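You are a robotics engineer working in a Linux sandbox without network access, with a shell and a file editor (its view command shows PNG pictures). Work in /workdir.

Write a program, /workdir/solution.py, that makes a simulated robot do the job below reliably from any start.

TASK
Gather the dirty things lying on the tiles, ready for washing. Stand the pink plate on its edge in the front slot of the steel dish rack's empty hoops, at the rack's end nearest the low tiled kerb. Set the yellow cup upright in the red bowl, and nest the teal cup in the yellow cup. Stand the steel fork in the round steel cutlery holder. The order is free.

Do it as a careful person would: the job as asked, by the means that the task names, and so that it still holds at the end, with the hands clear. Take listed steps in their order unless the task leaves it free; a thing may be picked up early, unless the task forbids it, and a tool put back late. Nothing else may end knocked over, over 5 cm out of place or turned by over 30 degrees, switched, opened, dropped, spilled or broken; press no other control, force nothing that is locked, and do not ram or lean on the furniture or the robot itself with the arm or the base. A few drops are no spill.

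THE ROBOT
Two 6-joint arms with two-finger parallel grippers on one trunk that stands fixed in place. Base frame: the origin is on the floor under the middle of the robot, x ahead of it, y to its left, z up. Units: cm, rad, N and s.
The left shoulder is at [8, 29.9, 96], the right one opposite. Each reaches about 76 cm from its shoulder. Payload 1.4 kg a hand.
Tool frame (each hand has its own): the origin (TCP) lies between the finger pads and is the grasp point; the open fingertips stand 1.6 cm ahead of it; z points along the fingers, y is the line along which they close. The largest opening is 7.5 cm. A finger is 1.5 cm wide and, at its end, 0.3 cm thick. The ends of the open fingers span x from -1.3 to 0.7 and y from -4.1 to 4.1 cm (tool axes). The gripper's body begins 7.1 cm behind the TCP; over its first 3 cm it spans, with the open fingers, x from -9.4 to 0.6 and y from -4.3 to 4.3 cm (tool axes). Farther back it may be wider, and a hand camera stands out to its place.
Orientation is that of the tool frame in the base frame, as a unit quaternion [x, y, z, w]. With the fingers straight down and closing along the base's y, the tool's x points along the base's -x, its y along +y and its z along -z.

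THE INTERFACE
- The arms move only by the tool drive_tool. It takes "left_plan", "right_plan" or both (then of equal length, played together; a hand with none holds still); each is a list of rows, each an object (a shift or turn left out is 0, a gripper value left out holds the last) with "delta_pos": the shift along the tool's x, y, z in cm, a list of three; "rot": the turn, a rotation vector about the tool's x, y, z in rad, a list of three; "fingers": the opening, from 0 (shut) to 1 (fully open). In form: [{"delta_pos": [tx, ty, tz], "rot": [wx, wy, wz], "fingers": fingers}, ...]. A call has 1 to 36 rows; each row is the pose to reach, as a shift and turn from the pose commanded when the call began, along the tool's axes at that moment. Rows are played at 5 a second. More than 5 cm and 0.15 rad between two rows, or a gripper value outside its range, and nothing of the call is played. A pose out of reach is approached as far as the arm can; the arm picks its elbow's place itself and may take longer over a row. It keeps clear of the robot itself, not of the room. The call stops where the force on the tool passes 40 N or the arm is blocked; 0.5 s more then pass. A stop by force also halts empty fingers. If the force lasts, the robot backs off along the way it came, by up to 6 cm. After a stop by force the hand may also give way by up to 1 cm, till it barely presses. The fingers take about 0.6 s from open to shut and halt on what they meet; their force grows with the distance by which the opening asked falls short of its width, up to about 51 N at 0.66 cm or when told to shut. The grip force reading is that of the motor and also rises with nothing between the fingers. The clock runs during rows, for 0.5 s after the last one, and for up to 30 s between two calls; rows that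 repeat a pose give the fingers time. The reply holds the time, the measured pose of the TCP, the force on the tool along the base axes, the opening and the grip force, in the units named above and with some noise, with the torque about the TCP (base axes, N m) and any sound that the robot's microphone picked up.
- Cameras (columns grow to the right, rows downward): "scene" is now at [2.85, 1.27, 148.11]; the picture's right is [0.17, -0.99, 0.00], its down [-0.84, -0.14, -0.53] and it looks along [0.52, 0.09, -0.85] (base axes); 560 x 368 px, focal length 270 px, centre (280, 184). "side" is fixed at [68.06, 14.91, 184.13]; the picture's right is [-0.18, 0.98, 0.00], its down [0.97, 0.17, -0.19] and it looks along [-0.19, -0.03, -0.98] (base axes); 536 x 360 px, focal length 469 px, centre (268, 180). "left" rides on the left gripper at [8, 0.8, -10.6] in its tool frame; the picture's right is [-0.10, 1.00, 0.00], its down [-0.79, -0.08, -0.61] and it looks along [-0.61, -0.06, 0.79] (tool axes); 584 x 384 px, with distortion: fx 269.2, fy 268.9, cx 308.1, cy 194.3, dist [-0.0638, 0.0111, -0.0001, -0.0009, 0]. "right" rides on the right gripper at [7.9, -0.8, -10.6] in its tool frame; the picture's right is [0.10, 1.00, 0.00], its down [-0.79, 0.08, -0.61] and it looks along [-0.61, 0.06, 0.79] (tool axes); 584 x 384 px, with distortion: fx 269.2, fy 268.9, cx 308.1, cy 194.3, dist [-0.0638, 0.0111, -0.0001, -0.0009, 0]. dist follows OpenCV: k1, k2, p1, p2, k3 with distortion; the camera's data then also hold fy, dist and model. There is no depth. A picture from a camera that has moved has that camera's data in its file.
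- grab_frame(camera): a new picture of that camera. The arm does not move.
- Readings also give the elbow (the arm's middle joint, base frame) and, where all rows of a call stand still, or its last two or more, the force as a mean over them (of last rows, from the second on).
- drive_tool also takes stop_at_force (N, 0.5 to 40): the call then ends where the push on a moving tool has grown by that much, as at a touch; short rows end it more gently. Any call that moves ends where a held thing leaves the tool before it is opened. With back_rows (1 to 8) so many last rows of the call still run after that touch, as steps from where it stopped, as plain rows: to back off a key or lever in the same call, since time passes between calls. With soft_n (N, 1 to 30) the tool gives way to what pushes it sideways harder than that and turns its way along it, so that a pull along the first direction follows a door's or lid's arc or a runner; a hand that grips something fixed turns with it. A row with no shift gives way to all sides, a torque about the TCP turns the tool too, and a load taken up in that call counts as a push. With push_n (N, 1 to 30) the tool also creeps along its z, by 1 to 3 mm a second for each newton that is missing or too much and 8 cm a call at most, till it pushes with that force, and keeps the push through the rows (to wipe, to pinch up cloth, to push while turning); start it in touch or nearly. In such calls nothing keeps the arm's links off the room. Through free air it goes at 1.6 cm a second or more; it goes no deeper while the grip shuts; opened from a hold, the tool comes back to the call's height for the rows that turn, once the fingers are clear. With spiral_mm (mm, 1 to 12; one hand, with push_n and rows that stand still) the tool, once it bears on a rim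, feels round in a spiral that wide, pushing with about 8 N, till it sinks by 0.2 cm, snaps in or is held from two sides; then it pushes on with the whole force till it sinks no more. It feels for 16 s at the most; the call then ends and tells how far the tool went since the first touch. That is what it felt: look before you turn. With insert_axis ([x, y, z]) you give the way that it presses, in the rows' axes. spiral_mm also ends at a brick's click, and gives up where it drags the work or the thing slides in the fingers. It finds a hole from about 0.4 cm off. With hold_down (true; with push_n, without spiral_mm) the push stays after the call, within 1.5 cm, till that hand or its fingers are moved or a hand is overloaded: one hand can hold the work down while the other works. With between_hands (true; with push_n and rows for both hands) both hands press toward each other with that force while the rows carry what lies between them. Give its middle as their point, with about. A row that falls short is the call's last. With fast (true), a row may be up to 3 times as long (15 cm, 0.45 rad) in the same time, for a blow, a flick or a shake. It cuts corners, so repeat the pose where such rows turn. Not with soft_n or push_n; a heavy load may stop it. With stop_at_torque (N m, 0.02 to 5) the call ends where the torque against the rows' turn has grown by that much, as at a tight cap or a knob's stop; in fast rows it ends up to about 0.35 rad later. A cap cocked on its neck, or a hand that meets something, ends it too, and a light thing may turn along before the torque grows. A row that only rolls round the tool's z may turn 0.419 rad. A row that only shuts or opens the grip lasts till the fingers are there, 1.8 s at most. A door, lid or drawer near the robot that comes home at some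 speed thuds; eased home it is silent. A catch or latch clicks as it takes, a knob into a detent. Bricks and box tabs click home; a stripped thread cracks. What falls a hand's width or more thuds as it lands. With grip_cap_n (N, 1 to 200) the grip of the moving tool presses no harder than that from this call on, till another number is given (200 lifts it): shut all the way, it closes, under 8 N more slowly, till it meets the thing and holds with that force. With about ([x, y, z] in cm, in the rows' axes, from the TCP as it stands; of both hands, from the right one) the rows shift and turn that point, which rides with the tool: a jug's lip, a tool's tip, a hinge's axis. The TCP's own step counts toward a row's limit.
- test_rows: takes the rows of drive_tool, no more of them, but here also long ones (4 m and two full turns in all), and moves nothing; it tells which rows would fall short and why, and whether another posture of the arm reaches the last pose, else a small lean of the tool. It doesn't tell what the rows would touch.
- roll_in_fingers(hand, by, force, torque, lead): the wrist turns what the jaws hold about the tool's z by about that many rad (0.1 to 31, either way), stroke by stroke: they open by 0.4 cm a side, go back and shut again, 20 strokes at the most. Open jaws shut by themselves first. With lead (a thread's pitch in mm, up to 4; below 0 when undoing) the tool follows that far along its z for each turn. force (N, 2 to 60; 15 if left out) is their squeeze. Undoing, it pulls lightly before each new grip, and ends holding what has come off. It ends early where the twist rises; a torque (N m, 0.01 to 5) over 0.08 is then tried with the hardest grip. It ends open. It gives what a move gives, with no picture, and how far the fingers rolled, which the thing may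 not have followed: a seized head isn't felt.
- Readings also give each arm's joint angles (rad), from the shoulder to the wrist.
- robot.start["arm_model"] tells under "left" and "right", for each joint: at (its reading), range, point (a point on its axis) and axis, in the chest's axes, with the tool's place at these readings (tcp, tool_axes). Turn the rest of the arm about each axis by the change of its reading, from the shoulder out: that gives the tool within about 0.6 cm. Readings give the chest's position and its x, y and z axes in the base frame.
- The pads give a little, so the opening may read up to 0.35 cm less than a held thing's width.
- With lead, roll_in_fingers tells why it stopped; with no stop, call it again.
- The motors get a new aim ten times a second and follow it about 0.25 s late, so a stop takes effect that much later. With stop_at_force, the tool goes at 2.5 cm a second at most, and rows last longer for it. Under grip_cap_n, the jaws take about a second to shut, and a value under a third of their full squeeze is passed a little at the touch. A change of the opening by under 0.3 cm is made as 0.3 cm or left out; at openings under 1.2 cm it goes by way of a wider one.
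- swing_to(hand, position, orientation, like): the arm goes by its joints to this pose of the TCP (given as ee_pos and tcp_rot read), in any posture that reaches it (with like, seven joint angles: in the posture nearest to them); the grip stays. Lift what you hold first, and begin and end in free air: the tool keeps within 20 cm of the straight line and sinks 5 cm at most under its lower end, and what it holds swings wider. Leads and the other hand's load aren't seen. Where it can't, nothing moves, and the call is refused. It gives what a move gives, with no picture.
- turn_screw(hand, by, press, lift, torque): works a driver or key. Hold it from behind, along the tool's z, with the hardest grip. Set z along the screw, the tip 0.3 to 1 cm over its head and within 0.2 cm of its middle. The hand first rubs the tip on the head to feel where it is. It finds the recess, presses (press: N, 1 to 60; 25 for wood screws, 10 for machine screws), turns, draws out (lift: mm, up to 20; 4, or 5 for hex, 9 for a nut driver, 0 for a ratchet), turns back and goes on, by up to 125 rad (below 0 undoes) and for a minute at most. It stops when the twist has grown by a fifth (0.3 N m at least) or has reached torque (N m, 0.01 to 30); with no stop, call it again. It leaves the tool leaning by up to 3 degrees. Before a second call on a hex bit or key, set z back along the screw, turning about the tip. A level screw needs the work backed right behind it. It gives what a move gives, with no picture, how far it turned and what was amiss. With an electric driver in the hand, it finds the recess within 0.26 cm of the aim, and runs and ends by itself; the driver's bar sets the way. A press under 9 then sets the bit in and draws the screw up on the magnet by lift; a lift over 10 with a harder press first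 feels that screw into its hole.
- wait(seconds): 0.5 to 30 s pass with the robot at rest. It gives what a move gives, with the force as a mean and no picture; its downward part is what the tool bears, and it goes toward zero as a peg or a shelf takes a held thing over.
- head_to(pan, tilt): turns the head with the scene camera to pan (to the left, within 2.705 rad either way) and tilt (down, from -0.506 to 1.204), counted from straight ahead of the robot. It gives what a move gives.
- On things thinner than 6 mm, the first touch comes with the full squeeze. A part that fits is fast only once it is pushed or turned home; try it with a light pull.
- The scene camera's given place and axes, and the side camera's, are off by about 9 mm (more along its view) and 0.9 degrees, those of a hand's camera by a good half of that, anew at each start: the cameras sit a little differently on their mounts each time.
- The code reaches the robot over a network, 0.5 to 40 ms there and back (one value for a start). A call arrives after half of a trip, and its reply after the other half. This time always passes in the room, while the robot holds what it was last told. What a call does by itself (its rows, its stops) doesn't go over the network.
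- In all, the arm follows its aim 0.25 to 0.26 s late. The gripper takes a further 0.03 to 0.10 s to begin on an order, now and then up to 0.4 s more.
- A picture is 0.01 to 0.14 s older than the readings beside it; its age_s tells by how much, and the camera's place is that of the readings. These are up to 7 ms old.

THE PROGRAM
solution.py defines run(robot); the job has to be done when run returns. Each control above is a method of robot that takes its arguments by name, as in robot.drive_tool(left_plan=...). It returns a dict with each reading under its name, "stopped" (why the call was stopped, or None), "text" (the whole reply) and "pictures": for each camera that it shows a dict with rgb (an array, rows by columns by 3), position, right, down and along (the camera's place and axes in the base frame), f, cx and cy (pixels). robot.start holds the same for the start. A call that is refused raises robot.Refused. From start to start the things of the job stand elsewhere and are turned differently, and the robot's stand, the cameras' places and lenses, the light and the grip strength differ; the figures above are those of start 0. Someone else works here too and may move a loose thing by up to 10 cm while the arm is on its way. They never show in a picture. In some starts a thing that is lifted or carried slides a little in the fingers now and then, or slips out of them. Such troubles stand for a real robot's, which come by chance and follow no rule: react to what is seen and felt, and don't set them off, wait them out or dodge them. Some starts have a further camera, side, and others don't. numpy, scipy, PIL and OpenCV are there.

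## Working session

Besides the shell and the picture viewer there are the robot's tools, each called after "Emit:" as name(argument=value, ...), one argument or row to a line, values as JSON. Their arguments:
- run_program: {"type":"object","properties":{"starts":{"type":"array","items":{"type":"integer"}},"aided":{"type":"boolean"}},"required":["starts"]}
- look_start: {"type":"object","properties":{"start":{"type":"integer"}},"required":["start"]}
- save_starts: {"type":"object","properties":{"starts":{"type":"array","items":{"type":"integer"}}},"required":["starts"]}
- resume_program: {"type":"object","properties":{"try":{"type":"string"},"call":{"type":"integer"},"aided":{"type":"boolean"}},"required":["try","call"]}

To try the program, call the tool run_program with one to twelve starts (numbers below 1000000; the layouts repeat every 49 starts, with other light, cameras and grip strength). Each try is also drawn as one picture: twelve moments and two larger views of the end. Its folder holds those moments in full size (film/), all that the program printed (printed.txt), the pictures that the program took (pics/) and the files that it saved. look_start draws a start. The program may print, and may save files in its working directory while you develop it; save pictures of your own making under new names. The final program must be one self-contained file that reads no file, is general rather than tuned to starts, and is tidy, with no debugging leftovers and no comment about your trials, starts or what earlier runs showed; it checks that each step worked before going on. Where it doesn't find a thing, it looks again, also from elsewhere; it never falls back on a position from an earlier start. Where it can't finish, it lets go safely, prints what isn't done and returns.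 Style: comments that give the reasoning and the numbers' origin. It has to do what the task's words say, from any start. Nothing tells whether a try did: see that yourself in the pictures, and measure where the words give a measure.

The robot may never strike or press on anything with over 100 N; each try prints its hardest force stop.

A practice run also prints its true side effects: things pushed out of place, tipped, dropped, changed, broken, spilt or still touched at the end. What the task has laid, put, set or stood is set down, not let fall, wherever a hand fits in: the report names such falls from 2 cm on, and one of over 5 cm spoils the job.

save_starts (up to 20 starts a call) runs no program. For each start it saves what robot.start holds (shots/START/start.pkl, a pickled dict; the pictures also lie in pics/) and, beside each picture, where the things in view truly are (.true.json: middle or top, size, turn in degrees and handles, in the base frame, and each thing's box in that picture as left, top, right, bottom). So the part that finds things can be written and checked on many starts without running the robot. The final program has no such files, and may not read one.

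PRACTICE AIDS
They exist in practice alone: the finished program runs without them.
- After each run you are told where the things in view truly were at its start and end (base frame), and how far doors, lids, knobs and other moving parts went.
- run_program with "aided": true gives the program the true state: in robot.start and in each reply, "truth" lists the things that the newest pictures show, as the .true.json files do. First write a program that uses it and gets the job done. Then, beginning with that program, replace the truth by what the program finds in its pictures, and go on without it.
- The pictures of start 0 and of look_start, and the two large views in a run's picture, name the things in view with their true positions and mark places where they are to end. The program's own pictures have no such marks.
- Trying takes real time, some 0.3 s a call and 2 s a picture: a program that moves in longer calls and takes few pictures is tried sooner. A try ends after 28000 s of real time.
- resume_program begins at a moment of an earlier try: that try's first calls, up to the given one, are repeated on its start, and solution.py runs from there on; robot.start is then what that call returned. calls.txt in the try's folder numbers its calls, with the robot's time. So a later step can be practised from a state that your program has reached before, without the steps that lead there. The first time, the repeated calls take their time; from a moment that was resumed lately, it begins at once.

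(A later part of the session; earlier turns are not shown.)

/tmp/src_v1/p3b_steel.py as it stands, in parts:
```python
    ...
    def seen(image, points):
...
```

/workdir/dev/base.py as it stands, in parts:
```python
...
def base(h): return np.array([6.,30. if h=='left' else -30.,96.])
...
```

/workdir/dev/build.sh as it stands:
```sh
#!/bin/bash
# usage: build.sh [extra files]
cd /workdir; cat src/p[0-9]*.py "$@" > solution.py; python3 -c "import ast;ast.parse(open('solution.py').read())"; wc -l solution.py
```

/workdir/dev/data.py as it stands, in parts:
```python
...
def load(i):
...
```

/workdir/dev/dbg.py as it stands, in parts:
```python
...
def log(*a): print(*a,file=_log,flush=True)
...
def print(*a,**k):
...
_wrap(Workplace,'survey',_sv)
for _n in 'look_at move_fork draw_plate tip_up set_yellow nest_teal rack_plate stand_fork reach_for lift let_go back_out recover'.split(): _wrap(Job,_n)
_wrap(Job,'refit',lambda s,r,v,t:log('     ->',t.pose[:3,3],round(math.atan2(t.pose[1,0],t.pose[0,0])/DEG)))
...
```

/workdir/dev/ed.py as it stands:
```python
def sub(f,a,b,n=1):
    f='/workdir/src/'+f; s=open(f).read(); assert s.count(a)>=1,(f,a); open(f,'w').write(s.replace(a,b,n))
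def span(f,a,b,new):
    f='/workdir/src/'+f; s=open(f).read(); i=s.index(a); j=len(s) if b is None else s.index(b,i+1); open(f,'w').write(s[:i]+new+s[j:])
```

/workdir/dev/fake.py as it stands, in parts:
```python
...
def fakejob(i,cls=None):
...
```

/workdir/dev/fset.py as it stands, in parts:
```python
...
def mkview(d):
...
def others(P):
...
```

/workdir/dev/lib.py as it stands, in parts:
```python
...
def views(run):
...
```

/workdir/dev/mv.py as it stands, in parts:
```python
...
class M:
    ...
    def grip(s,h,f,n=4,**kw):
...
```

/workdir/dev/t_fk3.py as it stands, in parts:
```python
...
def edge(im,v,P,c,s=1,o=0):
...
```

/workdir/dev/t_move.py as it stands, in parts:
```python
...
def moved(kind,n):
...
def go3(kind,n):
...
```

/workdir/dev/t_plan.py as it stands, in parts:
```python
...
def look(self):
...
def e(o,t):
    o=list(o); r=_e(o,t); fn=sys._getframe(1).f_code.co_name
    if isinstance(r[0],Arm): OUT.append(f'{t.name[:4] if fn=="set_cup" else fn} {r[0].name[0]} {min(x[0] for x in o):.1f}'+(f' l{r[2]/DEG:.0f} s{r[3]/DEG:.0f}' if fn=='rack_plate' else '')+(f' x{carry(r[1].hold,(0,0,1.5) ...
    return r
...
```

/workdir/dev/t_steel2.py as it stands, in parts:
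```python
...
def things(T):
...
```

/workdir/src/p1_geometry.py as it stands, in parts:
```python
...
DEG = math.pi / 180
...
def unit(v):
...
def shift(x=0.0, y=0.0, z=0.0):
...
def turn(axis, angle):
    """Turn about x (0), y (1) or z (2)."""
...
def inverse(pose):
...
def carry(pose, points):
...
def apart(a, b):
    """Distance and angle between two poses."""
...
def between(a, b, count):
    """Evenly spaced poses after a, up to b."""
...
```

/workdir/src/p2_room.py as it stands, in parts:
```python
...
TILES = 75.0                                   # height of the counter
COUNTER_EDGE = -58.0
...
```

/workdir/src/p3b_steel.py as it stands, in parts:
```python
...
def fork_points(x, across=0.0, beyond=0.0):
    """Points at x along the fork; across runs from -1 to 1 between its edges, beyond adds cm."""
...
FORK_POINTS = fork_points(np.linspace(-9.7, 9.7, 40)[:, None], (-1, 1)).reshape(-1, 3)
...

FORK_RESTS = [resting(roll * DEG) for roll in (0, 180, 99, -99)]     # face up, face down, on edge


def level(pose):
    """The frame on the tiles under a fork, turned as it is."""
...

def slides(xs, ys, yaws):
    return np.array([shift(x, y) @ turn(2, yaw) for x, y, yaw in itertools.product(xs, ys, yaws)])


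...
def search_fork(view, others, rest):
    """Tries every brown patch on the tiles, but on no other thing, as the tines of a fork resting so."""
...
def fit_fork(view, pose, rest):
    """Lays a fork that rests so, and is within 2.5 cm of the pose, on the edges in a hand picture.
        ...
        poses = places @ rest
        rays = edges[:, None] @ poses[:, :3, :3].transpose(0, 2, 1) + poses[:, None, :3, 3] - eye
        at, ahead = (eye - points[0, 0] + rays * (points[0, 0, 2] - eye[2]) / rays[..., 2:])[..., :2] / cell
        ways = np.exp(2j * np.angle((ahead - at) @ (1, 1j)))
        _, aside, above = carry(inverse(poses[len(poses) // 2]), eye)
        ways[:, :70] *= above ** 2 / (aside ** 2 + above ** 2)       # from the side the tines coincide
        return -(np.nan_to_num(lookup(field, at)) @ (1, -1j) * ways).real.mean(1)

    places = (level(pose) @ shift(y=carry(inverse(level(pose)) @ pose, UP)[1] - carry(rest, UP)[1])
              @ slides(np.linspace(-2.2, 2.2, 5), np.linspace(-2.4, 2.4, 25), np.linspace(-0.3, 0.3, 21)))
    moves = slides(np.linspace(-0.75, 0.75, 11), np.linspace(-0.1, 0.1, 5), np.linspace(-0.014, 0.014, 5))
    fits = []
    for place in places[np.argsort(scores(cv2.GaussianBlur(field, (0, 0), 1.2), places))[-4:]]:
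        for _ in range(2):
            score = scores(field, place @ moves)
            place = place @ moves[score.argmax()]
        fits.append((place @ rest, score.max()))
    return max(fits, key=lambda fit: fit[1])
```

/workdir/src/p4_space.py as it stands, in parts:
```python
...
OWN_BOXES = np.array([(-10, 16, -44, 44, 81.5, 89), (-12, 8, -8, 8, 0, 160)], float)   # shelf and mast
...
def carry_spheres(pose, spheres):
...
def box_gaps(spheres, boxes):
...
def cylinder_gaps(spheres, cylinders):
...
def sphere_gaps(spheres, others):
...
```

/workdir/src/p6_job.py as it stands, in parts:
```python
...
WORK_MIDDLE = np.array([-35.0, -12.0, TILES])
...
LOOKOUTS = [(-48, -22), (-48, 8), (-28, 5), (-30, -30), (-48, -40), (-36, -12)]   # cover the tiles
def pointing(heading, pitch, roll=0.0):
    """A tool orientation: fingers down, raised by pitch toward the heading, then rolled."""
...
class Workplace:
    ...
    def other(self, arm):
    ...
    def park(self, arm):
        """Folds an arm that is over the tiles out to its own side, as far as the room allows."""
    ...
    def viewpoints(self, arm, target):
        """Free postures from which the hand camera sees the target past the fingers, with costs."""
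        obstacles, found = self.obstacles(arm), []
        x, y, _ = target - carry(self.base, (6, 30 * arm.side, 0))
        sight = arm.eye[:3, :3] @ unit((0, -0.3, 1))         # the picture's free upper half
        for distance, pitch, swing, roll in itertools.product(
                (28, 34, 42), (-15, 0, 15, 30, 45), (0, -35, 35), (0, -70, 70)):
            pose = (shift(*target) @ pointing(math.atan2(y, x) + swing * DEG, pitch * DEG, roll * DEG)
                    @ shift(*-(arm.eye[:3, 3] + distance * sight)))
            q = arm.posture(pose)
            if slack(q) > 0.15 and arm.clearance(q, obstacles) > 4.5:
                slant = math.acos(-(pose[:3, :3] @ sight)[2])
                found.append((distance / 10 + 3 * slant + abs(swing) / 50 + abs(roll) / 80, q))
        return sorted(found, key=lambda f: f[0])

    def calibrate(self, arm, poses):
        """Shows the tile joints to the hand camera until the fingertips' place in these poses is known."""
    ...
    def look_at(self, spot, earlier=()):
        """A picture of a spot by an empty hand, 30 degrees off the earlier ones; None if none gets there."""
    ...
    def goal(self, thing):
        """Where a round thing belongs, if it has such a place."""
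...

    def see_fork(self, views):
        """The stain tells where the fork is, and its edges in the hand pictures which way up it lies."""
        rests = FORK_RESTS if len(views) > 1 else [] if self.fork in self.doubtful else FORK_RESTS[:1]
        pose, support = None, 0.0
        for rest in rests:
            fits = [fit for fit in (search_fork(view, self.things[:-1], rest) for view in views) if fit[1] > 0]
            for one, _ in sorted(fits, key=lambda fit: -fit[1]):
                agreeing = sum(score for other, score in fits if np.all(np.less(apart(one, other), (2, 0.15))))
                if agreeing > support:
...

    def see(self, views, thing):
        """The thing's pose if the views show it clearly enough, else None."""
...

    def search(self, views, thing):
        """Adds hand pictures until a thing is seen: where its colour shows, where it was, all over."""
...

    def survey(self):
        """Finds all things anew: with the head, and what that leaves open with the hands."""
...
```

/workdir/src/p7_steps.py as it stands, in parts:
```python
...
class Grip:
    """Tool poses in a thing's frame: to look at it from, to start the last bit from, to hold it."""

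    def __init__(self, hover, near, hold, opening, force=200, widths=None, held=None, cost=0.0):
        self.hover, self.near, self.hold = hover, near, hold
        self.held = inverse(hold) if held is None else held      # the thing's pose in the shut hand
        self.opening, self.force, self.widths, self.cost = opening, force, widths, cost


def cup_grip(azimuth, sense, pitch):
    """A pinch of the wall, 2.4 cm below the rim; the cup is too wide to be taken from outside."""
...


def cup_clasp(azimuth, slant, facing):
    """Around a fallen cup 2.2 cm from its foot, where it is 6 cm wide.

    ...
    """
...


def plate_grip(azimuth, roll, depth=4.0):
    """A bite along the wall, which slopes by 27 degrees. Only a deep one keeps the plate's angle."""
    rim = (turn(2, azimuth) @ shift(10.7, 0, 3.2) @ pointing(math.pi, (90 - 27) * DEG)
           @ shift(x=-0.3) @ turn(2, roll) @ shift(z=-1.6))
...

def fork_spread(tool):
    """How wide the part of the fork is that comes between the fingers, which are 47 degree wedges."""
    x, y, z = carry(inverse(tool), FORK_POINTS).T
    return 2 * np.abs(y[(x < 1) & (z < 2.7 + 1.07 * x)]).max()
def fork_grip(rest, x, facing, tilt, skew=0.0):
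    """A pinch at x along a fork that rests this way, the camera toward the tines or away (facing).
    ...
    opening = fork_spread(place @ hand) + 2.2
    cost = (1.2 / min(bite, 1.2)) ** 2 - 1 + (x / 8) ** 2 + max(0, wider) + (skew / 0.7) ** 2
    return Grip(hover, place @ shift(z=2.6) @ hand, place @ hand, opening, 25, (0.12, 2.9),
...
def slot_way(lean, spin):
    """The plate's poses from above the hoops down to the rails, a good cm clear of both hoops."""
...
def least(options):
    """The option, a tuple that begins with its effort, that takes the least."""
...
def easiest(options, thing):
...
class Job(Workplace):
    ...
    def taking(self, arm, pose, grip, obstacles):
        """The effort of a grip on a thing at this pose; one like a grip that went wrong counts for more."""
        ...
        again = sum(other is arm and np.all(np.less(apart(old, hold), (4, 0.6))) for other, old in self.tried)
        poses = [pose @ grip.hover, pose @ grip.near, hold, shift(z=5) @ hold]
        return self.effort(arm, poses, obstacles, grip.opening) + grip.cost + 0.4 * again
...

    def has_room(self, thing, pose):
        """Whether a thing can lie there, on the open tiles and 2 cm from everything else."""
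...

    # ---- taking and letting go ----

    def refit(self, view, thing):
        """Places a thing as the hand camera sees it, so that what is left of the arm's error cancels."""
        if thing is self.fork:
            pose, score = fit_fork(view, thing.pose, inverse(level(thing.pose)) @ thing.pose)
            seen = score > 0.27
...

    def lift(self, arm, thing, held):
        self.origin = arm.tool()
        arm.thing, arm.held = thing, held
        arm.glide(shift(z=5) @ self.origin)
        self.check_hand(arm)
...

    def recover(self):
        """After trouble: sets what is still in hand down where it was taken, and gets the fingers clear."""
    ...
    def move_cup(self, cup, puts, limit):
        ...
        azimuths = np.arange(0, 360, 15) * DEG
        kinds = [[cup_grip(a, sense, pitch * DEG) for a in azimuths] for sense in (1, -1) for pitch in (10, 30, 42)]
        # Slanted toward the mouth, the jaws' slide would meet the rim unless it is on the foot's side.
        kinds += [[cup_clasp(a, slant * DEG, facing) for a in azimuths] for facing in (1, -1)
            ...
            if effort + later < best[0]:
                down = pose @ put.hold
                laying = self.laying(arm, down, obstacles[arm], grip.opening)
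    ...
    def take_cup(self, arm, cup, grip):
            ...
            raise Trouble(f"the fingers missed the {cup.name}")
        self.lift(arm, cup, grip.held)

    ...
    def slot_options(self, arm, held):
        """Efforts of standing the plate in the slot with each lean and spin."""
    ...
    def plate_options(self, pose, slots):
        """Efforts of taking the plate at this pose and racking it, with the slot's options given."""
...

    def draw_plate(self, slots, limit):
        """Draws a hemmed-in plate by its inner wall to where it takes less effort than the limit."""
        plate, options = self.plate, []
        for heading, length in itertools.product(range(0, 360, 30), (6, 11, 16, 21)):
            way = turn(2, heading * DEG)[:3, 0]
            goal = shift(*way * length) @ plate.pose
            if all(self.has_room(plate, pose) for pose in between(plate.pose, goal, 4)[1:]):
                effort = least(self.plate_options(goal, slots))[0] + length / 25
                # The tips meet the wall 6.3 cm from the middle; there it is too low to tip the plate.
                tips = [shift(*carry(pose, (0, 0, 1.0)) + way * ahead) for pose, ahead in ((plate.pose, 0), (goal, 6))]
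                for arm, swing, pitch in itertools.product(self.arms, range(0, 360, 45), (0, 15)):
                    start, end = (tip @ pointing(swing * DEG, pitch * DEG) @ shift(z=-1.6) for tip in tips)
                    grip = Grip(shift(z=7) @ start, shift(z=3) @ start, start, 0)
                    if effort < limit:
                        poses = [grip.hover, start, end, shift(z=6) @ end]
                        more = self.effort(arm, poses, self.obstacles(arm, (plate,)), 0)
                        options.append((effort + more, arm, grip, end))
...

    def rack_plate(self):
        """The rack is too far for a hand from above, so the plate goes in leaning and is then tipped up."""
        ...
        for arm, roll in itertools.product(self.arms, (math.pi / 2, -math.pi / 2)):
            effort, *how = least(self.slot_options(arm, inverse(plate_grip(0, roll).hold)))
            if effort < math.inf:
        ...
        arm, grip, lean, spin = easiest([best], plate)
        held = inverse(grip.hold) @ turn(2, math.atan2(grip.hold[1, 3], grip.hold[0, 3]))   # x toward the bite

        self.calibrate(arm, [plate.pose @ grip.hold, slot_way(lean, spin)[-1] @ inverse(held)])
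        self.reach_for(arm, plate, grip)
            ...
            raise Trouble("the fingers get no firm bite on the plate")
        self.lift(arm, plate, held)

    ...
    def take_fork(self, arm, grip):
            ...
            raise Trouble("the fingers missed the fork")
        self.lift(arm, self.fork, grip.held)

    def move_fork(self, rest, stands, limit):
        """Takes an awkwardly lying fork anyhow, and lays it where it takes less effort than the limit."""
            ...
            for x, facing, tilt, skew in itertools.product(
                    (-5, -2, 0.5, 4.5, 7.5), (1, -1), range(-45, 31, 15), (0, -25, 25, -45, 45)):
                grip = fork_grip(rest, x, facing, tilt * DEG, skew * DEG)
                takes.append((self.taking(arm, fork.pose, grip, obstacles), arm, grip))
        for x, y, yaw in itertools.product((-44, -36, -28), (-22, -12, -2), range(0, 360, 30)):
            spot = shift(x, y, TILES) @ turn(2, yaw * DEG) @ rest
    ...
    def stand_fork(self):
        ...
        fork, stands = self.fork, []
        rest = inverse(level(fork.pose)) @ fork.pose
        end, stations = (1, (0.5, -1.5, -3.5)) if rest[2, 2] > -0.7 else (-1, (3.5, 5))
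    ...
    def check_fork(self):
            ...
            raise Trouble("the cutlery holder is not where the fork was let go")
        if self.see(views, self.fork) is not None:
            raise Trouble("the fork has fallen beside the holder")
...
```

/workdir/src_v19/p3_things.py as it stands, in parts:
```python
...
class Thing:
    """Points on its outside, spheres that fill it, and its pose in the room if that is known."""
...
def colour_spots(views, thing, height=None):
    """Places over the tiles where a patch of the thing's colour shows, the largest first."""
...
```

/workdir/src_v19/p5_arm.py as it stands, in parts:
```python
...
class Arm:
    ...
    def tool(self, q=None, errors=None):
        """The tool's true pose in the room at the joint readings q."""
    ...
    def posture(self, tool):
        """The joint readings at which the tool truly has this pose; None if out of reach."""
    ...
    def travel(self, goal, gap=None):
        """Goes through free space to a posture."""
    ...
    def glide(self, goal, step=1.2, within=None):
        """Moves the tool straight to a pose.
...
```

```bash
cd /workdir/dev && python3 - <<'E'
from ed import *
span('p3b_steel.py','    places = (level(pose)','    moves = slides(np.linspace(-0.75','''    places = level(pose) @ slides(np.linspace(-2.2, 2.2, 5), np.linspace(-2.4, 2.4, 25), np.linspace(-0.3, 0.3, 21))
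''')
E
cat > t_sf.py <<'E'
"""see_fork on the logged sequences overview + hand views"""
from fset import *
def seqs(d):
    f=open(d+'/views.pkl','rb'); V=[]
    while True:
        try: V.append(pickle.load(f))
        except EOFError: break
    tr=None; cur=None; out=[]; seen=set()
    for l in open(d+'/log.txt'):
        m=re.search(r'TRUE fork \[(.*?)\] tilt (\d+) yaw (-?\d+)',l)
        if m: tr=(np.array(m[1].split(),float),int(m[2]),int(m[3])); cur=None
        m=re.match(r'  (look|overview) (\d+)',l)
        if m and tr is not None:
            k=int(m[2]); cam,dd,T,g,P,A=V[k]
            if any(a[0] for a in A): cur=None; continue
            v=mkview(dict(dd,_T=T,_g=g))
            if cam=='scene': cur=[v]
            elif cur is not None and len(cur)<4: cur.append(v)
            else: continue
            key=(tuple(tr[0].round()),len(cur),P['pink plate'] is not None and P['pink plate'][2,3]>80)
            if key in seen: continue
            seen.add(key); P=V[min(k+1,len(V)-1)][4]
            j=Workplace.__new__(Workplace); j.fork=Thing('fork',FORK_POINTS); j.things=others(P)+[j.fork]; j.doubtful=set(); p=j.see_fork(cur)
            lying=tr[0][2]<78
            if p is None: r='none' if lying else 'ok-none'
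            elif not lying: r='FALSE'
            else:
                e=np.linalg.norm(carry(p,(0,0,1))[:2]-tr[0][:2]); tl=math.acos(min(1,p[2,2]))/DEG; dy=(math.atan2(p[1,0],p[0,0])/DEG-tr[2]+180)%360-180
                r='WRONG' if e>3.5 or abs(dy)>10 and tr[1]<20 else 'REST' if abs(tl-tr[1])>30 else 'ok'
            out.append((os.path.basename(d),k,len(cur),r,tr[1],None if p is None else (p[:2,3].round(1),tr[0][:2],round(math.acos(min(1,p[2,2]))/DEG))))
    return out
if __name__=='__main__':
    from multiprocessing import Pool
    import collections
    D=[d for d in sorted(glob.glob('/workdir/runs/0[1-9][0-9]_start*')) if os.path.basename(d)>(sys.argv+['012'])[1] and os.path.exists(d+'/views.pkl')]
    with Pool(2) as p: R=sum(p.map(seqs,D,1),[])
    print(sorted(collections.Counter((r[2],r[3]) for r in R).items()))
    for r in R:
        if r[3].isupper() or r[3]=='none': print(r)
E
time OMP_NUM_THREADS=1 python3 t_sf.py
```

```text
[((1, 'REST'), 2), ((1, 'none'), 23), ((1, 'ok'), 83), ((1, 'ok-none'), 22), ((2, 'REST'), 2), ((2, 'none'), 41), ((2, 'ok'), 64), ((2, 'ok-none'), 22), ((3, 'REST'), 5), ((3, 'none'), 30), ((3, 'ok'), 50), ((3, 'ok-none'), 2), ((4, 'REST'), 5), ((4, 'none'), 11), ((4, 'ok'), 53), ((4, 'ok-none'), 2)]
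('012_start0', 1, 2, 'none', 0, None)
('012_start0', 2, 3, 'none', 0, None)
('012_start0', 3, 4, 'none', 0, None)
('012_start0', 21, 2, 'none', 0, None)
('012_start0', 24, 3, 'none', 0, None)
('012_start12', 0, 1, 'none', 0, None)
('012_start12', 20, 1, 'none', 0, None)
('012_start12', 21, 2, 'none', 0, None)
('012_start13', 1, 2, 'none', 0, None)
('012_start13', 2, 3, 'none', 0, None)
('012_start13', 3, 4, 'REST', 0, (array([-49.7, -24. ]), array([-49.86, -22.44]), 175))
('012_start13', 21, 2, 'REST', 0, (array([-49. , -23.2]), array([-49.86, -22.44]), 175))
('012_start36', 1, 2, 'none', 0, None)
('012_start36', 2, 3, 'none', 0, None)
('012_start36', 3, 4, 'REST', 0, (array([-48.7, -32.7]), array([-46.82, -34.23]), 99))
('012_start36', 23, 1, 'none', 0, None)
('012_start36', 24, 2, 'none', 0, None)
('012_start7', 1, 2, 'none', 0, None)
('012_start7', 2, 3, 'none', 0, None)
('012_start7', 27, 1, 'none', 0, None)
('012_start7', 28, 2, 'none', 0, None)
('012_start7', 29, 3, 'none', 0, None)
('012_start7', 30, 4, 'none', 0, None)
('013_start2', 1, 2, 'none', 0, None)
('013_start2', 2, 3, 'none', 0, None)
('013_start4', 1, 2, 'none', 0, None)
('013_start4', 2, 3, 'none', 0, None)
('013_start5', 1, 2, 'none', 0, None)
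('013_start5', 2, 3, 'none', 0, None)
('013_start6', 1, 2, 'none', 0, None)
('013_start6', 2, 3, 'none', 0, None)
('013_start7', 1, 2, 'none', 0, None)
('013_start7', 2, 3, 'none', 0, None)
('013_start7', 3, 4, 'none', 0, None)
('014_start16', 1, 2, 'none', 0, None)
('014_start16', 2, 3, 'none', 0, None)
('014_start16', 3, 4, 'none', 0, None)
('014_start66', 15, 2, 'none', 0, None)
('014_start66', 16, 3, 'none', 0, None)
('014_start69', 1, 2, 'none', 0, None)
('014_start69', 2, 3, 'REST', 0, (array([-48.2, -34.4]), array([-49.16, -33.95]), 99))
('014_start69', 3, 4, 'REST', 0, (array([-48.2, -34.4]), array([-49.16, -33.95]), 99))
('014_start71', 0, 1, 'none', 0, None)
('014_start71', 1, 2, 'none', 0, None)
('014_start71', 17, 1, 'none', 0, None)
('014_start80', 1, 2, 'none', 0, None)
('014_start80', 2, 3, 'none', 0, None)
('014_start9', 1, 2, 'none', 0, None)
('014_start9', 2, 3, 'none', 0, None)
('015_start20', 1, 2, 'none', 0, None)
('015_start20', 2, 3, 'REST', 0, (array([-48.1, -34.6]), array([-50.1 , -32.99]), 99))
('015_start20', 3, 4, 'REST', 0, (array([-48.1, -34.6]), array([-50.1 , -32.99]), 99))
('015_start9', 1, 2, 'REST', 0, (array([-48.4, -16.9]), array([-48.28, -17.33]), 99))
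('015_start9', 2, 3, 'REST', 0, (array([-48.4, -16.9]), array([-48.28, -17.33]), 99))
('016_start20', 1, 2, 'none', 0, None)
('016_start20', 2, 3, 'REST', 0, (array([-48.1, -34.6]), array([-50.1 , -32.99]), 99))
('016_start20', 22, 1, 'REST', 99, (array([-37., -11.]), array([-37.11, -10.02]), 0))
('016_start20', 30, 1, 'none', 0, None)
('016_start20', 34, 1, 'none', 0, None)
('016_start20', 38, 1, 'none', 0, None)
('016_start31', 0, 1, 'none', 0, None)
('016_start31', 1, 2, 'none', 0, None)
('016_start31', 2, 3, 'none', 0, None)
('016_start31', 3, 4, 'none', 0, None)
('016_start31', 16, 1, 'none', 0, None)
('017_start20', 1, 2, 'none', 0, None)
('017_start20', 2, 3, 'REST', 0, (array([-48.1, -34.5]), array([-50.1 , -32.99]), 99))
('017_start20', 3, 4, 'REST', 0, (array([-48.1, -34.5]), array([-50.1 , -32.99]), 99))
('017_start34', 0, 1, 'none', 0, None)
('017_start34', 1, 2, 'none', 0, None)
('017_start34', 2, 3, 'none', 0, None)
('017_start34', 24, 1, 'none', 0, None)
('017_start34', 25, 2, 'none', 0, None)
('017_start34', 28, 1, 'none', 99, None)
('017_start34', 40, 1, 'none', 99, None)
('017_start36', 1, 2, 'none', 0, None)
('017_start36', 2, 3, 'none', 0, None)
('017_start36', 3, 4, 'none', 0, None)
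('017_start7', 1, 2, 'none', 0, None)
('017_start7', 2, 3, 'none', 0, None)
('017_start7', 3, 4, 'none', 0, None)
('017_start7', 21, 1, 'REST', 175, (array([-40.2, -23. ]), array([-40.34, -22.66]), 0))
('018_start1', 0, 1, 'none', 0, None)
('018_start2', 1, 2, 'none', 0, None)
('018_start2', 2, 3, 'none', 0, None)
('018_start4', 1, 2, 'none', 0, None)
('018_start4', 2, 3, 'none', 0, None)
('018_start5', 1, 2, 'none', 0, None)
('018_start6', 1, 2, 'none', 0, None)
('018_start6', 2, 3, 'none', 0, None)
('018_start6', 3, 4, 'none', 0, None)
('018_start7', 1, 2, 'none', 0, None)
('018_start7', 2, 3, 'none', 0, None)
('018_start7', 3, 4, 'none', 0, None)
('019_start115', 15, 2, 'none', 0, None)
('019_start115', 16, 3, 'none', 0, None)
('019_start129', 1, 2, 'none', 0, None)
('019_start129', 2, 3, 'none', 0, None)
('019_start129', 16, 1, 'none', 0, None)
('019_start61', 0, 1, 'none', 0, None)
('019_start61', 1, 2, 'none', 0, None)
('019_start61', 2, 3, 'none', 0, None)
('019_start61', 23, 1, 'none', 0, None)
('019_start8', 1, 2, 'none', 0, None)
('019_start83', 0, 1, 'none', 0, None)
('019_start83', 1, 2, 'none', 0, None)
('019_start83', 2, 3, 'none', 0, None)
('019_start83', 3, 4, 'none', 0, None)
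('019_start83', 33, 1, 'none', 0, None)
('019_start83', 34, 2, 'none', 0, None)
('019_start83', 35, 3, 'none', 0, None)
('019_start83', 38, 1, 'none', 0, None)
('019_start83', 39, 2, 'none', 0, None)
('019_start83', 40, 3, 'none', 0, None)
('019_start83', 47, 1, 'none', 0, None)
('019_start83', 48, 2, 'none', 0, None)
('019_start83', 49, 3, 'none', 0, None)
('019_start83', 50, 4, 'none', 0, None)
('019_start88', 25, 2, 'none', 0, None)
real	4m47.231s
user	8m46.819s
sys	0m19.294s
```

```bash
cd /workdir && for f in runs/01[2-9]*/log.txt; do awk -v f=$(echo $f | cut -d/ -f2) '/^>lift/{what=$3" "$4; n=0; getline; split($1,a,"="); t0=a[2]; if ($0 ~ /left the tool/) print f,what,"in lift"; next} /^   t=/{n++} /^   t=.*left the tool/{split($1,a,"="); match($0,/stopped in row [0-9]+/); r=substr($0,RSTART,RLENGTH); match($0,/at \[[^]]*\]/); print f,what,"move",n,"of",$3,"rows",r,"dt",a[2]-t0,substr($0,RSTART,RLENGTH)} /PRINT.*has slipped/{print f,what,"slipped at move",n}' $f; done; grep -c "^>lift.*fork" runs/01[2-9]*/log.txt | awk -F: '{s+=$2} END{print s}'
```

```text
012_start34 fork  in lift
012_start7 yellow cup move 1 of 14 rows stopped in row 5 dt 2 at [-31.74  -2.78  90.09]
015_start14 fork  in lift
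015_start20 fork  in lift
015_start31 fork  move 3 of 7 rows stopped in row 3 dt 4.7 at [-40.85 -18.31  91.13]
015_start31 fork  in lift
015_start31 fork  move 3 of 7 rows stopped in row 5 dt 4.8 at [-41.38 -14.77  85.91]
015_start31 fork  move 3 of 7 rows stopped in row 7 dt 5.3 at [-41.53 -14.83  81.14]
016_start14 fork  move 1 of 12 rows stopped in row 5 dt 2.3 at [-44.42 -22.7   85.99]
016_start20 fork  in lift
016_start20 fork  move 1 of 10 rows stopped in row 5 dt 2.3 at [-41.05 -11.13  84.26]
016_start20 fork  move 1 of 18 rows stopped in row 7 dt 2.5 at [-47.04 -14.76  87.38]
017_start34 fork  in lift
017_start39 fork  in lift
017_start39 fork  in lift
017_start7 fork  move 2 of 7 rows stopped in row 5 dt 3.3 at [-43.81 -20.91  78.54]
018_start4 yellow cup move 1 of 21 rows stopped in row 6 dt 3.1 at [-36.86   5.1   85.97]
019_start61 fork  move 1 of 21 rows stopped in row 9 dt 3.2 at [-38.87 -16.98  87.53]
84
```

```bash
cd /workdir/dev && cat > /tmp/e2.py <<'E'
import sys; sys.path.insert(0,'/workdir/dev')
from ed import *
span('p6_job.py','    def see_fork','    def see(','''    def fork_clue(self, views):
        """Where the stained tines suggest the fork, and how strongly; views that agree add up."""
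        last = FORK_RESTS[0] if self.fork.pose is None else way_up(self.fork.pose)
        best = (None, 0.0)
        for rest, likelihood in zip(FORK_RESTS, FORK_ODDS) if len(views) > 1 else [(last, 1)]:
            fits = [fit for fit in (search_fork(view, self.things[:-1], rest) for view in views) if fit[1] > 0]
            for pose, _ in sorted(fits, key=lambda fit: -fit[1]):
                support = sum(score for other, score in fits if np.all(np.less(apart(pose, other), (2, 0.15))))
                if likelihood * support > best[1]:
                    best = (pose, likelihood * support)
        return best

    def see_fork(self, views):
        """Only the edges in a hand picture tell which way up a fork lies that may have fallen."""
        pose, support = self.fork_clue(views)
        if pose is None or len(views) == 1:
            return pose if support > FORK_CLUE and self.fork not in self.doubtful else None
        choices = [(likelihood, [fit_fork(view, pose, rest) for view in views[1:]])
                   for rest, likelihood in zip(FORK_RESTS, FORK_ODDS)]
        _, fits = max(choices, key=lambda choice: sum((choice[0] * score) ** 4 for _, score in choice[1]))
        close, score = max(fits, key=lambda fit: fit[1])
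        if score > (0.33 if support > FORK_CLUE else 0.42):
            return close
        return pose if support > FORK_CLUE and len(views) > 3 else None

''')
sub('p3b_steel.py','''face down, on edge
''','''face down, on edge
FORK_ODDS = (1, 0.93, 0.88, 0.88)              # weights for their scores: face up is by far the likeliest
FORK_CLUE = 0.25                               # stains that are no fork score up to 0.22
''')
sub('p3b_steel.py','''def slides(''','''def way_up(pose):
    """Which of its rests a fork is in."""
    return inverse(level(pose)) @ pose


def slides(''')
sub('p7_steps.py','inverse(level(thing.pose)) @ thing.pose','way_up(thing.pose)')
sub('p7_steps.py','inverse(level(fork.pose)) @ fork.pose','way_up(fork.pose)')
sub('p7_steps.py','if self.see(views, self.fork) is not None:','if self.fork_clue(views)[1] > FORK_CLUE:')
span('p6_job.py','    def search(','    def survey(','''    def hints(self, views, thing):
        """Spots where something like the thing shows, too faintly to be sure."""
        if thing is self.fork:
            pose, support = self.fork_clue(views)
            return [carry(pose, fork_points(3.0))[:2]] if support > FORK_CLUE / 2 else []
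        return colour_spots(views, thing) if thing in self.dishes else []

    def search(self, views, thing):
        """Adds hand pictures until a thing is seen: where it seems to show, where it was, all over."""
        pose = self.see(views[:1], thing)
        if pose is None and len(views) > 1:
            pose = self.see(views, thing)
        spots, looks = ([] if thing.pose is None else [thing.pose[:2, 3]]) + LOOKOUTS, 0
        while pose is None and spots:
            hints = self.hints(views, thing) if looks % 4 < 3 else []
            view, looks = self.look_at(hints[0] if hints else spots.pop(0), views), looks + 1
            if view is not None:
                views.append(view)
                pose = self.see(views, thing)
        return pose

''')
sub('p6_job.py','''                found.append((distance / 10 + 3 * slant + abs(swing) / 50 + abs(roll) / 80, q))
''','''                line = np.linspace((*target, 0), (*(pose @ arm.eye)[:3, 3], 4), 15)
                hidden = box_gaps(carry_spheres(inverse(self.base), line), OWN_BOXES).min() < 0
                found.append((distance / 10 + 3 * slant + abs(swing) / 50 + abs(roll) / 80 + 3 * hidden, q))
''')
# --- leaning pinch
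sub('p7_steps.py','held=None, cost=0.0):','held=None, cost=0.0, rise=5.0):')
sub('p7_steps.py','''        self.opening, self.force, self.widths, self.cost = opening, force, widths, cost
''','''        self.opening, self.force, self.widths, self.cost, self.rise = opening, force, widths, cost, rise
''')
span('p7_steps.py','def cup_grip','def cup_clasp','''def cup_grip(azimuth, sense, pitch, lean=0.0):
    """A pinch of the wall, 2.4 cm below the rim; the cup is too wide to be taken from outside.

    A hand that leans outward gets at a cup under something. It tips the cup up as it shuts, and
    so needs to lift it less.
    """
    rim, hand = turn(2, azimuth) @ shift(3.5, 0, 8), shift(z=-0.8) @ pointing(sense * math.pi / 2, pitch)
    hover, near, hold = (rim @ turn(1, lean) @ shift(z=up) @ hand for up in (5.5, 3.2, 0))
    return Grip(hover, near, hold, 4 + 2 * lean, 25, (0.2, 1.1), inverse(rim @ hand), lean, 5 - 5.5 * lean)


''')
sub('p7_steps.py','hold, shift(z=5) @ hold]','hold, shift(z=grip.rise) @ hold]')
sub('p7_steps.py','''    def lift(self, arm, thing, held):
        self.origin = arm.tool()
        arm.thing, arm.held = thing, held
        arm.glide(shift(z=5) @ self.origin)''','''    def lift(self, arm, thing, grip):
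        self.origin = arm.tool()
        arm.thing, arm.held = thing, grip.held
        arm.glide(shift(z=grip.rise) @ self.origin)''')
sub('p7_steps.py','self.lift(arm, cup, grip.held)','self.lift(arm, cup, grip)')
sub('p7_steps.py','self.lift(arm, self.fork, grip.held)','self.lift(arm, self.fork, grip)')
sub('p7_steps.py','self.lift(arm, plate, held)','self.lift(arm, plate, grip)')
sub('p7_steps.py','''        held = inverse(grip.hold) @ turn(2, math.atan2(grip.hold[1, 3], grip.hold[0, 3]))   # x toward the bite
''','')
sub('p7_steps.py','slot_way(lean, spin)[-1] @ inverse(held)])','slot_way(lean, spin)[-1] @ inverse(grip.held)])')
span('p7_steps.py','    rim = (turn(2, azimuth) @ shift(10.7','\n\ndef fork_spread','''    rim = shift(10.7, 0, 3.2) @ pointing(math.pi, (90 - 27) * DEG) @ shift(x=-0.3) @ turn(2, roll) @ shift(z=-1.6)
    poses = shift(z=2.5) @ rim @ shift(z=-3), rim @ shift(z=-1.2), rim @ shift(z=4)
    return Grip(*turn(2, azimuth) @ poses, 3.0, 200, (0.5, 1.5), inverse(poses[2]))   # held: x toward the bite
''')
sub('p7_steps.py','def plate_grip(azimuth, roll, depth=4.0):','def plate_grip(azimuth, roll):')
sub('p7_steps.py','Only a deep one keeps','Only one 4 cm deep keeps')
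sub('p7_steps.py','inverse(plate_grip(0, roll).hold)','plate_grip(0, roll).held')
sub('p7_steps.py','''        kinds = [[cup_grip(a, sense, pitch * DEG) for a in azimuths] for sense in (1, -1) for pitch in (10, 30, 42)]
''','''        kinds = [[cup_grip(a, sense, pitch * DEG, lean * DEG) for a in azimuths] for sense in (1, -1)
                 for pitch in (10, 30, 42) for lean in ((0, 18, 32) if cup.pose[2, 2] > 0.95 else (0,))]
''')
sub('p7_steps.py','down = pose @ put.hold','down = pose @ inverse(put.held)')
E
python3 /tmp/e2.py; time OMP_NUM_THREADS=1 python3 t_move.py yellow 0:120 | cut -c1-220
```

```text
yellow 118 of 120 without trouble 118
28 [[-16. -17.]] !yell:no arm can take the ye | !pink:no arm can take the pi | stand_fork r 2.9 x0 f+1 t30 s0 | !yell:no arm can take the ye | !pink:no arm can take the pi | !yell:no arm can take the ye | !pink:no arm ca
111 [[-16. -17.]] !yell:no arm can take the ye | !pink:no arm can take the pi | stand_fork r 2.6 x-1 f+1 t20 s0 | !yell:no arm can take the ye | !pink:no arm can take the pi | !yell:no arm can take the ye | !pink:no arm 
real	4m24.854s
user	8m21.897s
sys	0m0.377s
```

```bash
cd /workdir/dev && python3 - <<'E'
from ed import *
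sub('p7_steps.py','((0, 18, 32) if','((0, 18, 32, 42) if')
E
export OMP_NUM_THREADS=1; ALL=1 python3 t_move.py yellow 28 111 20 27 | cut -c1-220; cat > t_y.py <<'E'
from t_move import *
for n in (12,53,58,78,117):
    j,th=moved('plate',n); j.searching=True
    for a in j.arms: j.park(a)
    j.searching=False; j.yellow.pose=j.goal(j.yellow); j.teal.pose=j.goal(j.teal); slots=[]
    for arm, roll in itertools.product(j.arms, (math.pi / 2, -math.pi / 2)):
        effort, *how = least(j.slot_options(arm, plate_grip(0, roll).held))
        if effort < math.inf: slots.append((effort, arm, roll, *how))
    print(n,'plate',th.pose[:2,3],'bowl',j.bowl.pose[:2,3],'holder',j.holder.pose[:2,3],'base',j.base[:2,3],round(math.atan2(j.base[1,0],j.base[0,0])/DEG),[(round(s[0],1),s[1].name,round(s[2])) for s in slots])
    for x in range(-22,-45,-4):
        print(x,' '.join(f"{least(j.plate_options(shift(x,y,75),slots))[0]:4.1f}{' ' if j.has_room(th,shift(x,y,75)) else '*'}" for y in range(12,-17,-4)))
E
python3 t_y.py
```

```text
yellow 4 of 4 without trouble 4
28 [[-16. -17.]] move_cup l 6.2 | yell l 1.7 5s
111 [[-16. -17.]] move_cup r 5.3 | yell r 1.5 8s
20 [[-16. -17.]] move_cup l 5.2 | yell r 1.5 11s
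27 [[-18. -20.]] move_cup r 5.1 | yell l 1.5 11s
12 plate [-30.37  11.88] bowl [-50.63   2.83] holder [-30.41 -25.31] base [-88.6   10.68] -45 [(np.float64(1.1), 'left', 2), (np.float64(0.9), 'left', -2)]
-22  inf*  inf*  5.7*  3.8*  1.8*  1.8*  1.8*  1.8*
-26  inf*  inf   inf   4.9   1.8   1.8   1.8*  1.8*
-30  inf*  inf   inf*  4.4   1.9   1.9*  1.9*  2.2*
-34  inf*  inf*  inf*  2.8*  1.9*  1.9*  1.9*  2.8*
-38  inf*  inf*  inf*  2.9*  1.9*  1.9*  2.0*  2.5*
-42  inf*  inf*  inf*  inf*  1.9*  1.9*  2.2*  2.9*
53 plate [-30.36  11.75] bowl [-50.64   6.82] holder [-30.78 -34.2 ] base [-81.08  19.82] -38 [(np.float64(2.9), 'left', 2), (np.float64(1.1), 'left', -2)]
-22  inf*  inf*  inf*  4.8*  2.1*  2.1*  2.1*  2.1*
-26  inf*  inf   inf   3.2   2.1   2.1   2.1   2.1*
-30  inf*  inf*  inf   2.4   2.1   2.1   2.2   2.1 
-34  inf*  inf*  inf*  2.2*  2.1*  2.1   3.0   2.6 
-38  inf*  inf*  5.5*  2.1*  2.1*  2.2*  3.9*  3.7*
-42  inf*  inf*  3.0*  2.1*  2.1*  2.4*  inf*  inf*
58 plate [-30.52  10.67] bowl [-50.46   5.63] holder [-29.57 -25.01] base [-82.21  19.78] -52 [(np.float64(2.5), 'left', 2), (np.float64(0.8), 'left', -2)]
-22  inf*  inf*  inf*  4.9*  1.8*  1.8*  1.8*  1.8*
-26  inf*  inf   inf   2.9   1.8   1.8*  1.8*  1.8*
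-30  inf*  inf   inf*  2.3   1.8   1.8*  2.2*  2.0*
-34  inf*  inf*  inf*  2.1*  1.8*  1.8*  2.7*  3.0*
-38  inf*  inf*  inf*  1.9*  1.8*  1.8*  3.3*  5.9*
-42  inf*  inf*  inf*  1.8*  1.8*  1.9*  5.7*  inf*
78 plate [-23.04  12.59] bowl [-48.17   6.67] holder [-30.53 -28.36] base [-79.55 -12.55] -6 [(np.float64(0.7), 'left', 2), (np.float64(0.9), 'left', -2)]
-22  inf*  inf*  inf*  inf*  1.9*  1.9*  2.2*  2.0*
-26  6.0*  inf   inf   inf   2.1   2.0   3.4*  2.1*
-30  2.2*  inf*  6.6*  2.0*  2.1   2.2   2.0*  2.4*
-34  1.9*  1.9*  inf*  2.4*  inf*  3.8*  inf*  4.2*
-38  2.1*  2.2*  4.8*  inf*  inf*  inf*  inf*  inf*
-42  9.3*  3.0*  inf*  inf*  inf*  inf*  inf*  inf*
117 plate [-31.5    8.43] bowl [-51.19   6.67] holder [-29.47 -24.23] base [-81.91  18.6 ] -40 [(np.float64(2.6), 'left', 2), (np.float64(1.0), 'left', -2)]
-22  inf*  inf*  inf*  4.8*  2.0*  2.0*  2.0*  2.0*
-26  inf*  inf   inf   3.1   2.0   2.0*  2.0*  2.0*
-30  inf*  inf   inf   2.3   2.0   2.0*  2.0*  2.0*
-34  inf*  inf*  inf*  2.1*  2.0*  2.0*  2.3*  2.2*
-38  inf*  inf*  inf*  2.0*  2.0*  2.0*  2.6*  2.6*
-42  inf*  inf*  3.9*  2.0*  2.0*  2.0*  3.3*  3.3*
```

```bash
cd /workdir/dev && cat > /tmp/e3.py <<'E'
import sys; sys.path.insert(0,'/workdir/dev')
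from ed import *
span('p7_steps.py','    def has_room','    # ---- taking and letting go','''    def room_around(self, thing, pose):
        """How far each part of a thing at this pose stays from other things and from the counter's edge."""
        spheres = carry_spheres(pose, thing.spheres)
        boxes, cylinders, others = self.obstacles(self.arms[0], (thing,))
        return np.hstack([spheres[:, :1] - COUNTER_EDGE - 1, box_gaps(spheres, boxes[1:]),
                          cylinder_gaps(spheres, cylinders), sphere_gaps(spheres, others)]).min(1)

    def has_room(self, thing, pose):
        return self.room_around(thing, pose).min() > 2

    def can_slide(self, thing, poses):
        """Whether a thing passes through these poses without coming up against anything."""
        needed = np.minimum(self.room_around(thing, thing.pose) - 0.4, 0.6)
        return all(np.all(self.room_around(thing, pose) > needed) for pose in poses)

    def strokes(self, thing, tips):
        """Efforts of drawing the tips of shut fingers through these points, with each arm and slant."""
        for arm in self.arms:
            obstacles = self.obstacles(arm, (thing,))
            for heading, (pitch, roll) in itertools.product(range(0, 360, 20), ((0, 0), (15, 0), (25, 90), (25, -90))):
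                way = [shift(*tip) @ pointing(heading * DEG, pitch * DEG, roll * DEG) @ shift(z=-1.6) for tip in tips]
                poses = [way[0] @ shift(z=-7), *way, way[-1] @ shift(z=-6)]
                yield self.effort(arm, poses, obstacles, 0) + pitch / 50, arm, poses

''')
sub('p7_steps.py','''    def recover(self):''','''    def slide(self, thing, ways):
        """Pushes a thing over the tiles in the best of these ways: (effort left, new pose, fingertips' points)."""
        best = least((later + effort, arm, poses, goal) for later, goal, tips in sorted(ways, key=lambda w: w[0])[:16]
                     for effort, arm, poses in self.strokes(thing, tips))
        if best[0] == math.inf:
            return False
        arm, (hover, *stroke), goal = easiest([best], thing)
        self.calibrate(arm, stroke[:1])
        arm.travel(arm.posture(hover), gap=0)
        view = arm.look()
        if thing is self.plate:                # a stroke that misses the fork does no harm
            self.refit(view, thing)
        arm.glide(stroke[0] @ shift(z=-1.5), within=0.3)
        for pose in stroke:
            arm.glide(pose, step=0.8)
        thing.pose = goal
        return True

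    def recover(self):''')
span('p7_steps.py','    def draw_plate','    def rack_plate','''    def draw_plate(self, slots, limit):
        """Draws a hemmed-in plate by its inner wall to where it takes less effort than the limit."""
        plate, ways = self.plate, []
        middle = np.array([*plate.pose[:2, 3], TILES + 1])
        for spot in itertools.product(range(-44, -23, 2), range(-18, 11, 4)):
            move = (*spot, TILES + 1) - middle
            goal, length = shift(*move) @ plate.pose, np.linalg.norm(move)
            if length > 4 and self.can_slide(plate, between(plate.pose, goal, 8)):
                room = np.clip(self.room_around(plate, goal).min(), 0.5, 3)
                later = least(self.plate_options(goal, slots))[0] + length / 25 + 2 / room
                if later < limit:
                    # The tips meet the wall 6 cm from the middle; there it is too low to tip the plate.
                    ways.append((later, goal, [middle, middle + move + 6 * unit(move)]))
        return self.slide(plate, ways)

''')
sub('p7_steps.py','''    def move_fork(self''','''    def sweep_fork(self, limit):
        """Swings a hemmed-in fork to where taking it is less effort than the limit, or toward the open tiles.

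        It rests on the end of its handle and the back of its head; pushed near one, it turns about the other.
        """
        fork, rest, ways = self.fork, way_up(self.fork.pose), []
        obstacles = {arm: self.obstacles(arm, (fork,)) for arm in self.arms}
        grips = [fork_grip(rest, x, facing, tilt * DEG)
                 for x in (0.5, 4.5) for facing in (1, -1) for tilt in range(-30, 31, 15)]
        for (pivot, stations), side, angle in itertools.product(
                ((-9, (2.5, 8)), (5, (-3,))), (1, -1), (20, 40, 60, 80)):
            poses = [level(fork.pose) @ shift(pivot) @ turn(2, part * side * angle * DEG) @ shift(-pivot) @ rest
                     for part in np.linspace(0, 1, 5)]
            if self.can_slide(fork, poses):
                later = min(12, *(self.taking(arm, poses[-1], grip, obstacles[arm])
                                  for arm in self.arms for grip in grips))
                far = np.linalg.norm(poses[-1][:3, 3] - WORK_MIDDLE)
                for x in stations if later < limit else ():
                    tips = [carry(level(pose), (x, carry(rest, fork_points(x))[1] - side * beside, 0.1))
                            for pose, beside in zip(poses, (3.5, 1.3, 1.3, 1.3, 1.3))]
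                    ways.append((later + far / 10 + (x / 8) ** 2, poses[-1], tips))
        return self.slide(fork, ways)

    def move_fork(self''')
sub('p7_steps.py','''        for x, y, yaw in itertools.product((-44, -36, -28)''','''        if least(takes)[0] > 4 and self.sweep_fork(least(takes)[0] - 1):
            return True
        for x, y, yaw in itertools.product((-44, -36, -28)''')
sub('p7_steps.py','cost = (1.2 / min(bite, 1.2)) ** 2','cost = (1.1 / min(bite, 1.1)) ** 2')
sub('p7_steps.py','(-5, -2, 0.5, 4.5, 7.5), (1, -1)','(-4.5, -2, 0.5, 2, 4.5, 7.5), (1, -1)')
s=open('dbg.py').read().replace("'look_at move_fork draw_plate","'look_at move_fork sweep_fork slide move_cup draw_plate"); open('dbg.py','w').write(s)
s=open('t_plan.py').read().replace("if t.name=='fork' else","if t.name=='fork' and fn!='slide' else"); open('t_plan.py','w').write(s)
E
python3 /tmp/e3.py; export OMP_NUM_THREADS=1; ALL=1 python3 t_move.py plate 12 53 58 78 117 | cut -c1-220; time FORK=1 python3 t_plan.py 0 | cut -c1-200
```

```text
plate 5 of 5 without trouble 5
12 [[-30.  12.]] yell l 1.9 | teal l 1.1 | slide l 4.3 | rack_plate l 2.1 l35 s10 4s
53 [[-30.  12.]] move_cup l 3.2 | yell l 1.6 | teal r 1.4 | slide l 4.5 | rack_plate l 2.1 l35 s30 7s
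58 [[-31.  11.]] yell l 1.6 | teal l 1.2 | slide l 3.8 | rack_plate l 1.8 l35 s10 4s
78 [[-23.  13.]] yell l 1.8 | teal l 1.1 | slide l 4.6 | rack_plate l 1.9 l35 s0 4s
117 [[-31.   8.]] yell l 1.9 | teal r 1.9 | slide l 4.2 | rack_plate l 2.0 l35 s20 4s
0 move_fork r 5.9 x0 f-1 t27 s21 | stand_fork l 4.9 x-2 f+1 t20 s-0 rows 460 looks 10 4s
1 stand_fork r 2.8 x-1 f+1 t10 s0 rows 180 looks 7 3s
2 stand_fork r 2.7 x-2 f+1 t20 s0 rows 138 looks 7 1s
3 stand_fork r 2.5 x0 f+1 t30 s0 rows 206 looks 7 2s
4 stand_fork r 2.8 x-2 f+1 t10 s0 rows 181 looks 6 2s
5 stand_fork l 3.2 x-2 f+1 t10 s0 rows 288 looks 9 2s
6 stand_fork r 2.8 x-2 f+1 t10 s0 rows 165 looks 6 2s
7 move_fork l 4.7 x1 f+1 t-30 s0 | stand_fork r 3.3 x1 f+1 t30 s-0 rows 316 looks 12 4s
8 stand_fork r 3.1 x-2 f+1 t10 s0 rows 161 looks 5 2s
9 stand_fork r 3.3 x-2 f+1 t10 s0 rows 219 looks 6 2s
10 move_fork l 5.5 x-2 f-1 t0 s0 | stand_fork l 4.6 x-2 f+1 t10 s0 rows 374 looks 9 4s
11 stand_fork r 3.5 x-2 f+1 t10 s0 rows 157 looks 6 2s
12 move_fork r 6.6 x2 f+1 t-30 s0 | stand_fork l 4.0 x-1 f+1 t20 s0 rows 406 looks 9 3s
13 stand_fork r 3.4 x-2 f+1 t20 s0 rows 284 looks 10 2s
14 move_fork r 4.8 x0 f-1 t27 s-21 | stand_fork l 3.2 x0 f+1 t30 s0 rows 278 looks 11 4s
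15 move_fork r 4.8 x0 f+1 t-14 s-24 | stand_fork r 3.4 x0 f+1 t30 s-0 rows 279 looks 6 8s
16 stand_fork l 2.5 x-2 f+1 t20 s0 rows 173 looks 7 2s
17 move_fork r 6.6 x0 f-1 t27 s-21 | stand_fork l 6.5 x-2 f+1 t10 s-0 rows 426 looks 11 4s
18 move_fork l 5.3 x1 f+1 t-30 s0 | stand_fork l 4.7 x-1 f+1 t10 s-0 rows 280 looks 7 3s
19 stand_fork r 2.8 x-2 f+1 t10 s0 rows 159 looks 6 2s
20 stand_fork r 2.6 x0 f+1 t30 s0 rows 189 looks 6 2s
21 stand_fork l 4.5 x-4 f+1 t-10 s0 rows 214 looks 7 2s
22 stand_fork r 2.8 x-1 f+1 t10 s0 rows 127 looks 6 2s
23 stand_fork l 2.9 x-1 f+1 t10 s0 rows 244 looks 10 2s
24 stand_fork r 2.8 x-2 f+1 t10 s0 rows 192 looks 6 3s
25 stand_fork l 2.9 x-2 f+1 t10 s0 rows 192 looks 6 2s
26 stand_fork r 3.7 x-2 f+1 t20 s0 rows 197 looks 6 2s
27 stand_fork r 2.4 x-1 f+1 t20 s0 rows 192 looks 6 2s
28 stand_fork r 2.7 x0 f+1 t30 s0 rows 141 looks 6 2s
29 stand_fork r 3.3 x-2 f+1 t20 s0 rows 282 looks 8 2s
30 stand_fork r 2.8 x-2 f+1 t10 s0 rows 191 looks 6 3s
31 stand_fork r 2.4 x-1 f+1 t20 s0 rows 176 looks 6 2s
32 stand_fork r 2.4 x-1 f+1 t20 s0 rows 141 looks 5 1s
33 stand_fork r 2.6 x-2 f+1 t20 s0 rows 184 looks 7 2s
34 slide r 5.7 | stand_fork r 2.5 x-2 f+1 t20 s-0 rows 217 looks 8 3s
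35 stand_fork r 2.8 x-2 f+1 t10 s0 rows 149 looks 6 2s
36 move_fork r 5.8 x-2 f-1 t-14 s24 | stand_fork r 3.8 x0 f+1 t30 s-0 rows 244 looks 7 5s
37 stand_fork r 3.3 x-1 f+1 t20 s0 rows 202 looks 6 2s
38 stand_fork r 3.0 x-2 f+1 t20 s0 rows 173 looks 5 3s
39 slide r 3.6 | stand_fork r 3.4 x-1 f+1 t10 s0 rows 221 looks 8 4s
real	0m56.761s
user	1m41.548s
sys	0m0.175s
```

```bash
cd /workdir/dev && cat > t_fland.py <<'E'
"""fork fallen anywhere"""
from t_move import *
import t_move
def moved(kind,n):
    j=fakejob(n%40); rng=np.random.default_rng(n+11); th=j.fork
    j.yellow.pose=j.goal(j.yellow); j.teal.pose=j.goal(j.teal); j.plate.pose=j.goal(j.plate); r=rng.choice(4,p=(.4,.3,.15,.15))
    while True:
        c=th.pose[:2,3]+(j.holder.pose-th.pose)[:2,3]*rng.uniform(0,1)+rng.normal(size=2)*8
        P=shift(*c,75)@turn(2,rng.uniform(0,6.3))@FORK_RESTS[r]
        if j.room_around(th,P).min()>-1: th.pose=P; th.name='fork'; j.r=r; return j,th
t_move.moved=moved
def go4(n):
    ok,s=go3('fork',n); j,th=moved('',n); return ok,f'rest {j.r} yaw {math.atan2(th.pose[1,0],th.pose[0,0])/DEG:.0f} holder {j.holder.pose[:2,3].round()} '+s
if __name__=='__main__':
    from multiprocessing import Pool
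    L=range(*map(int,sys.argv[1].split(':'))) if ':' in sys.argv[1] else map(int,sys.argv[1:])
    with Pool(2) as p: R=p.map(go4,L,1)
    print(sum(r[0] for r in R),'of',len(R),'without trouble',sum(r[0] and '!' not in r[1] for r in R),'slides',sum('slide' in r[1] for r in R))
    for ok,s in R:
        if not ok or s.count('slide')>1 or os.environ.get('ALL'): print(s[:200])
E
export OMP_NUM_THREADS=1; time python3 t_fland.py 0:120; cd ..; dev/build.sh dev/dbg.py
```

```text
Still running in the background as job /tmp/bash_jobs.1000/c09e0d3b6647 (pid 4219).
```

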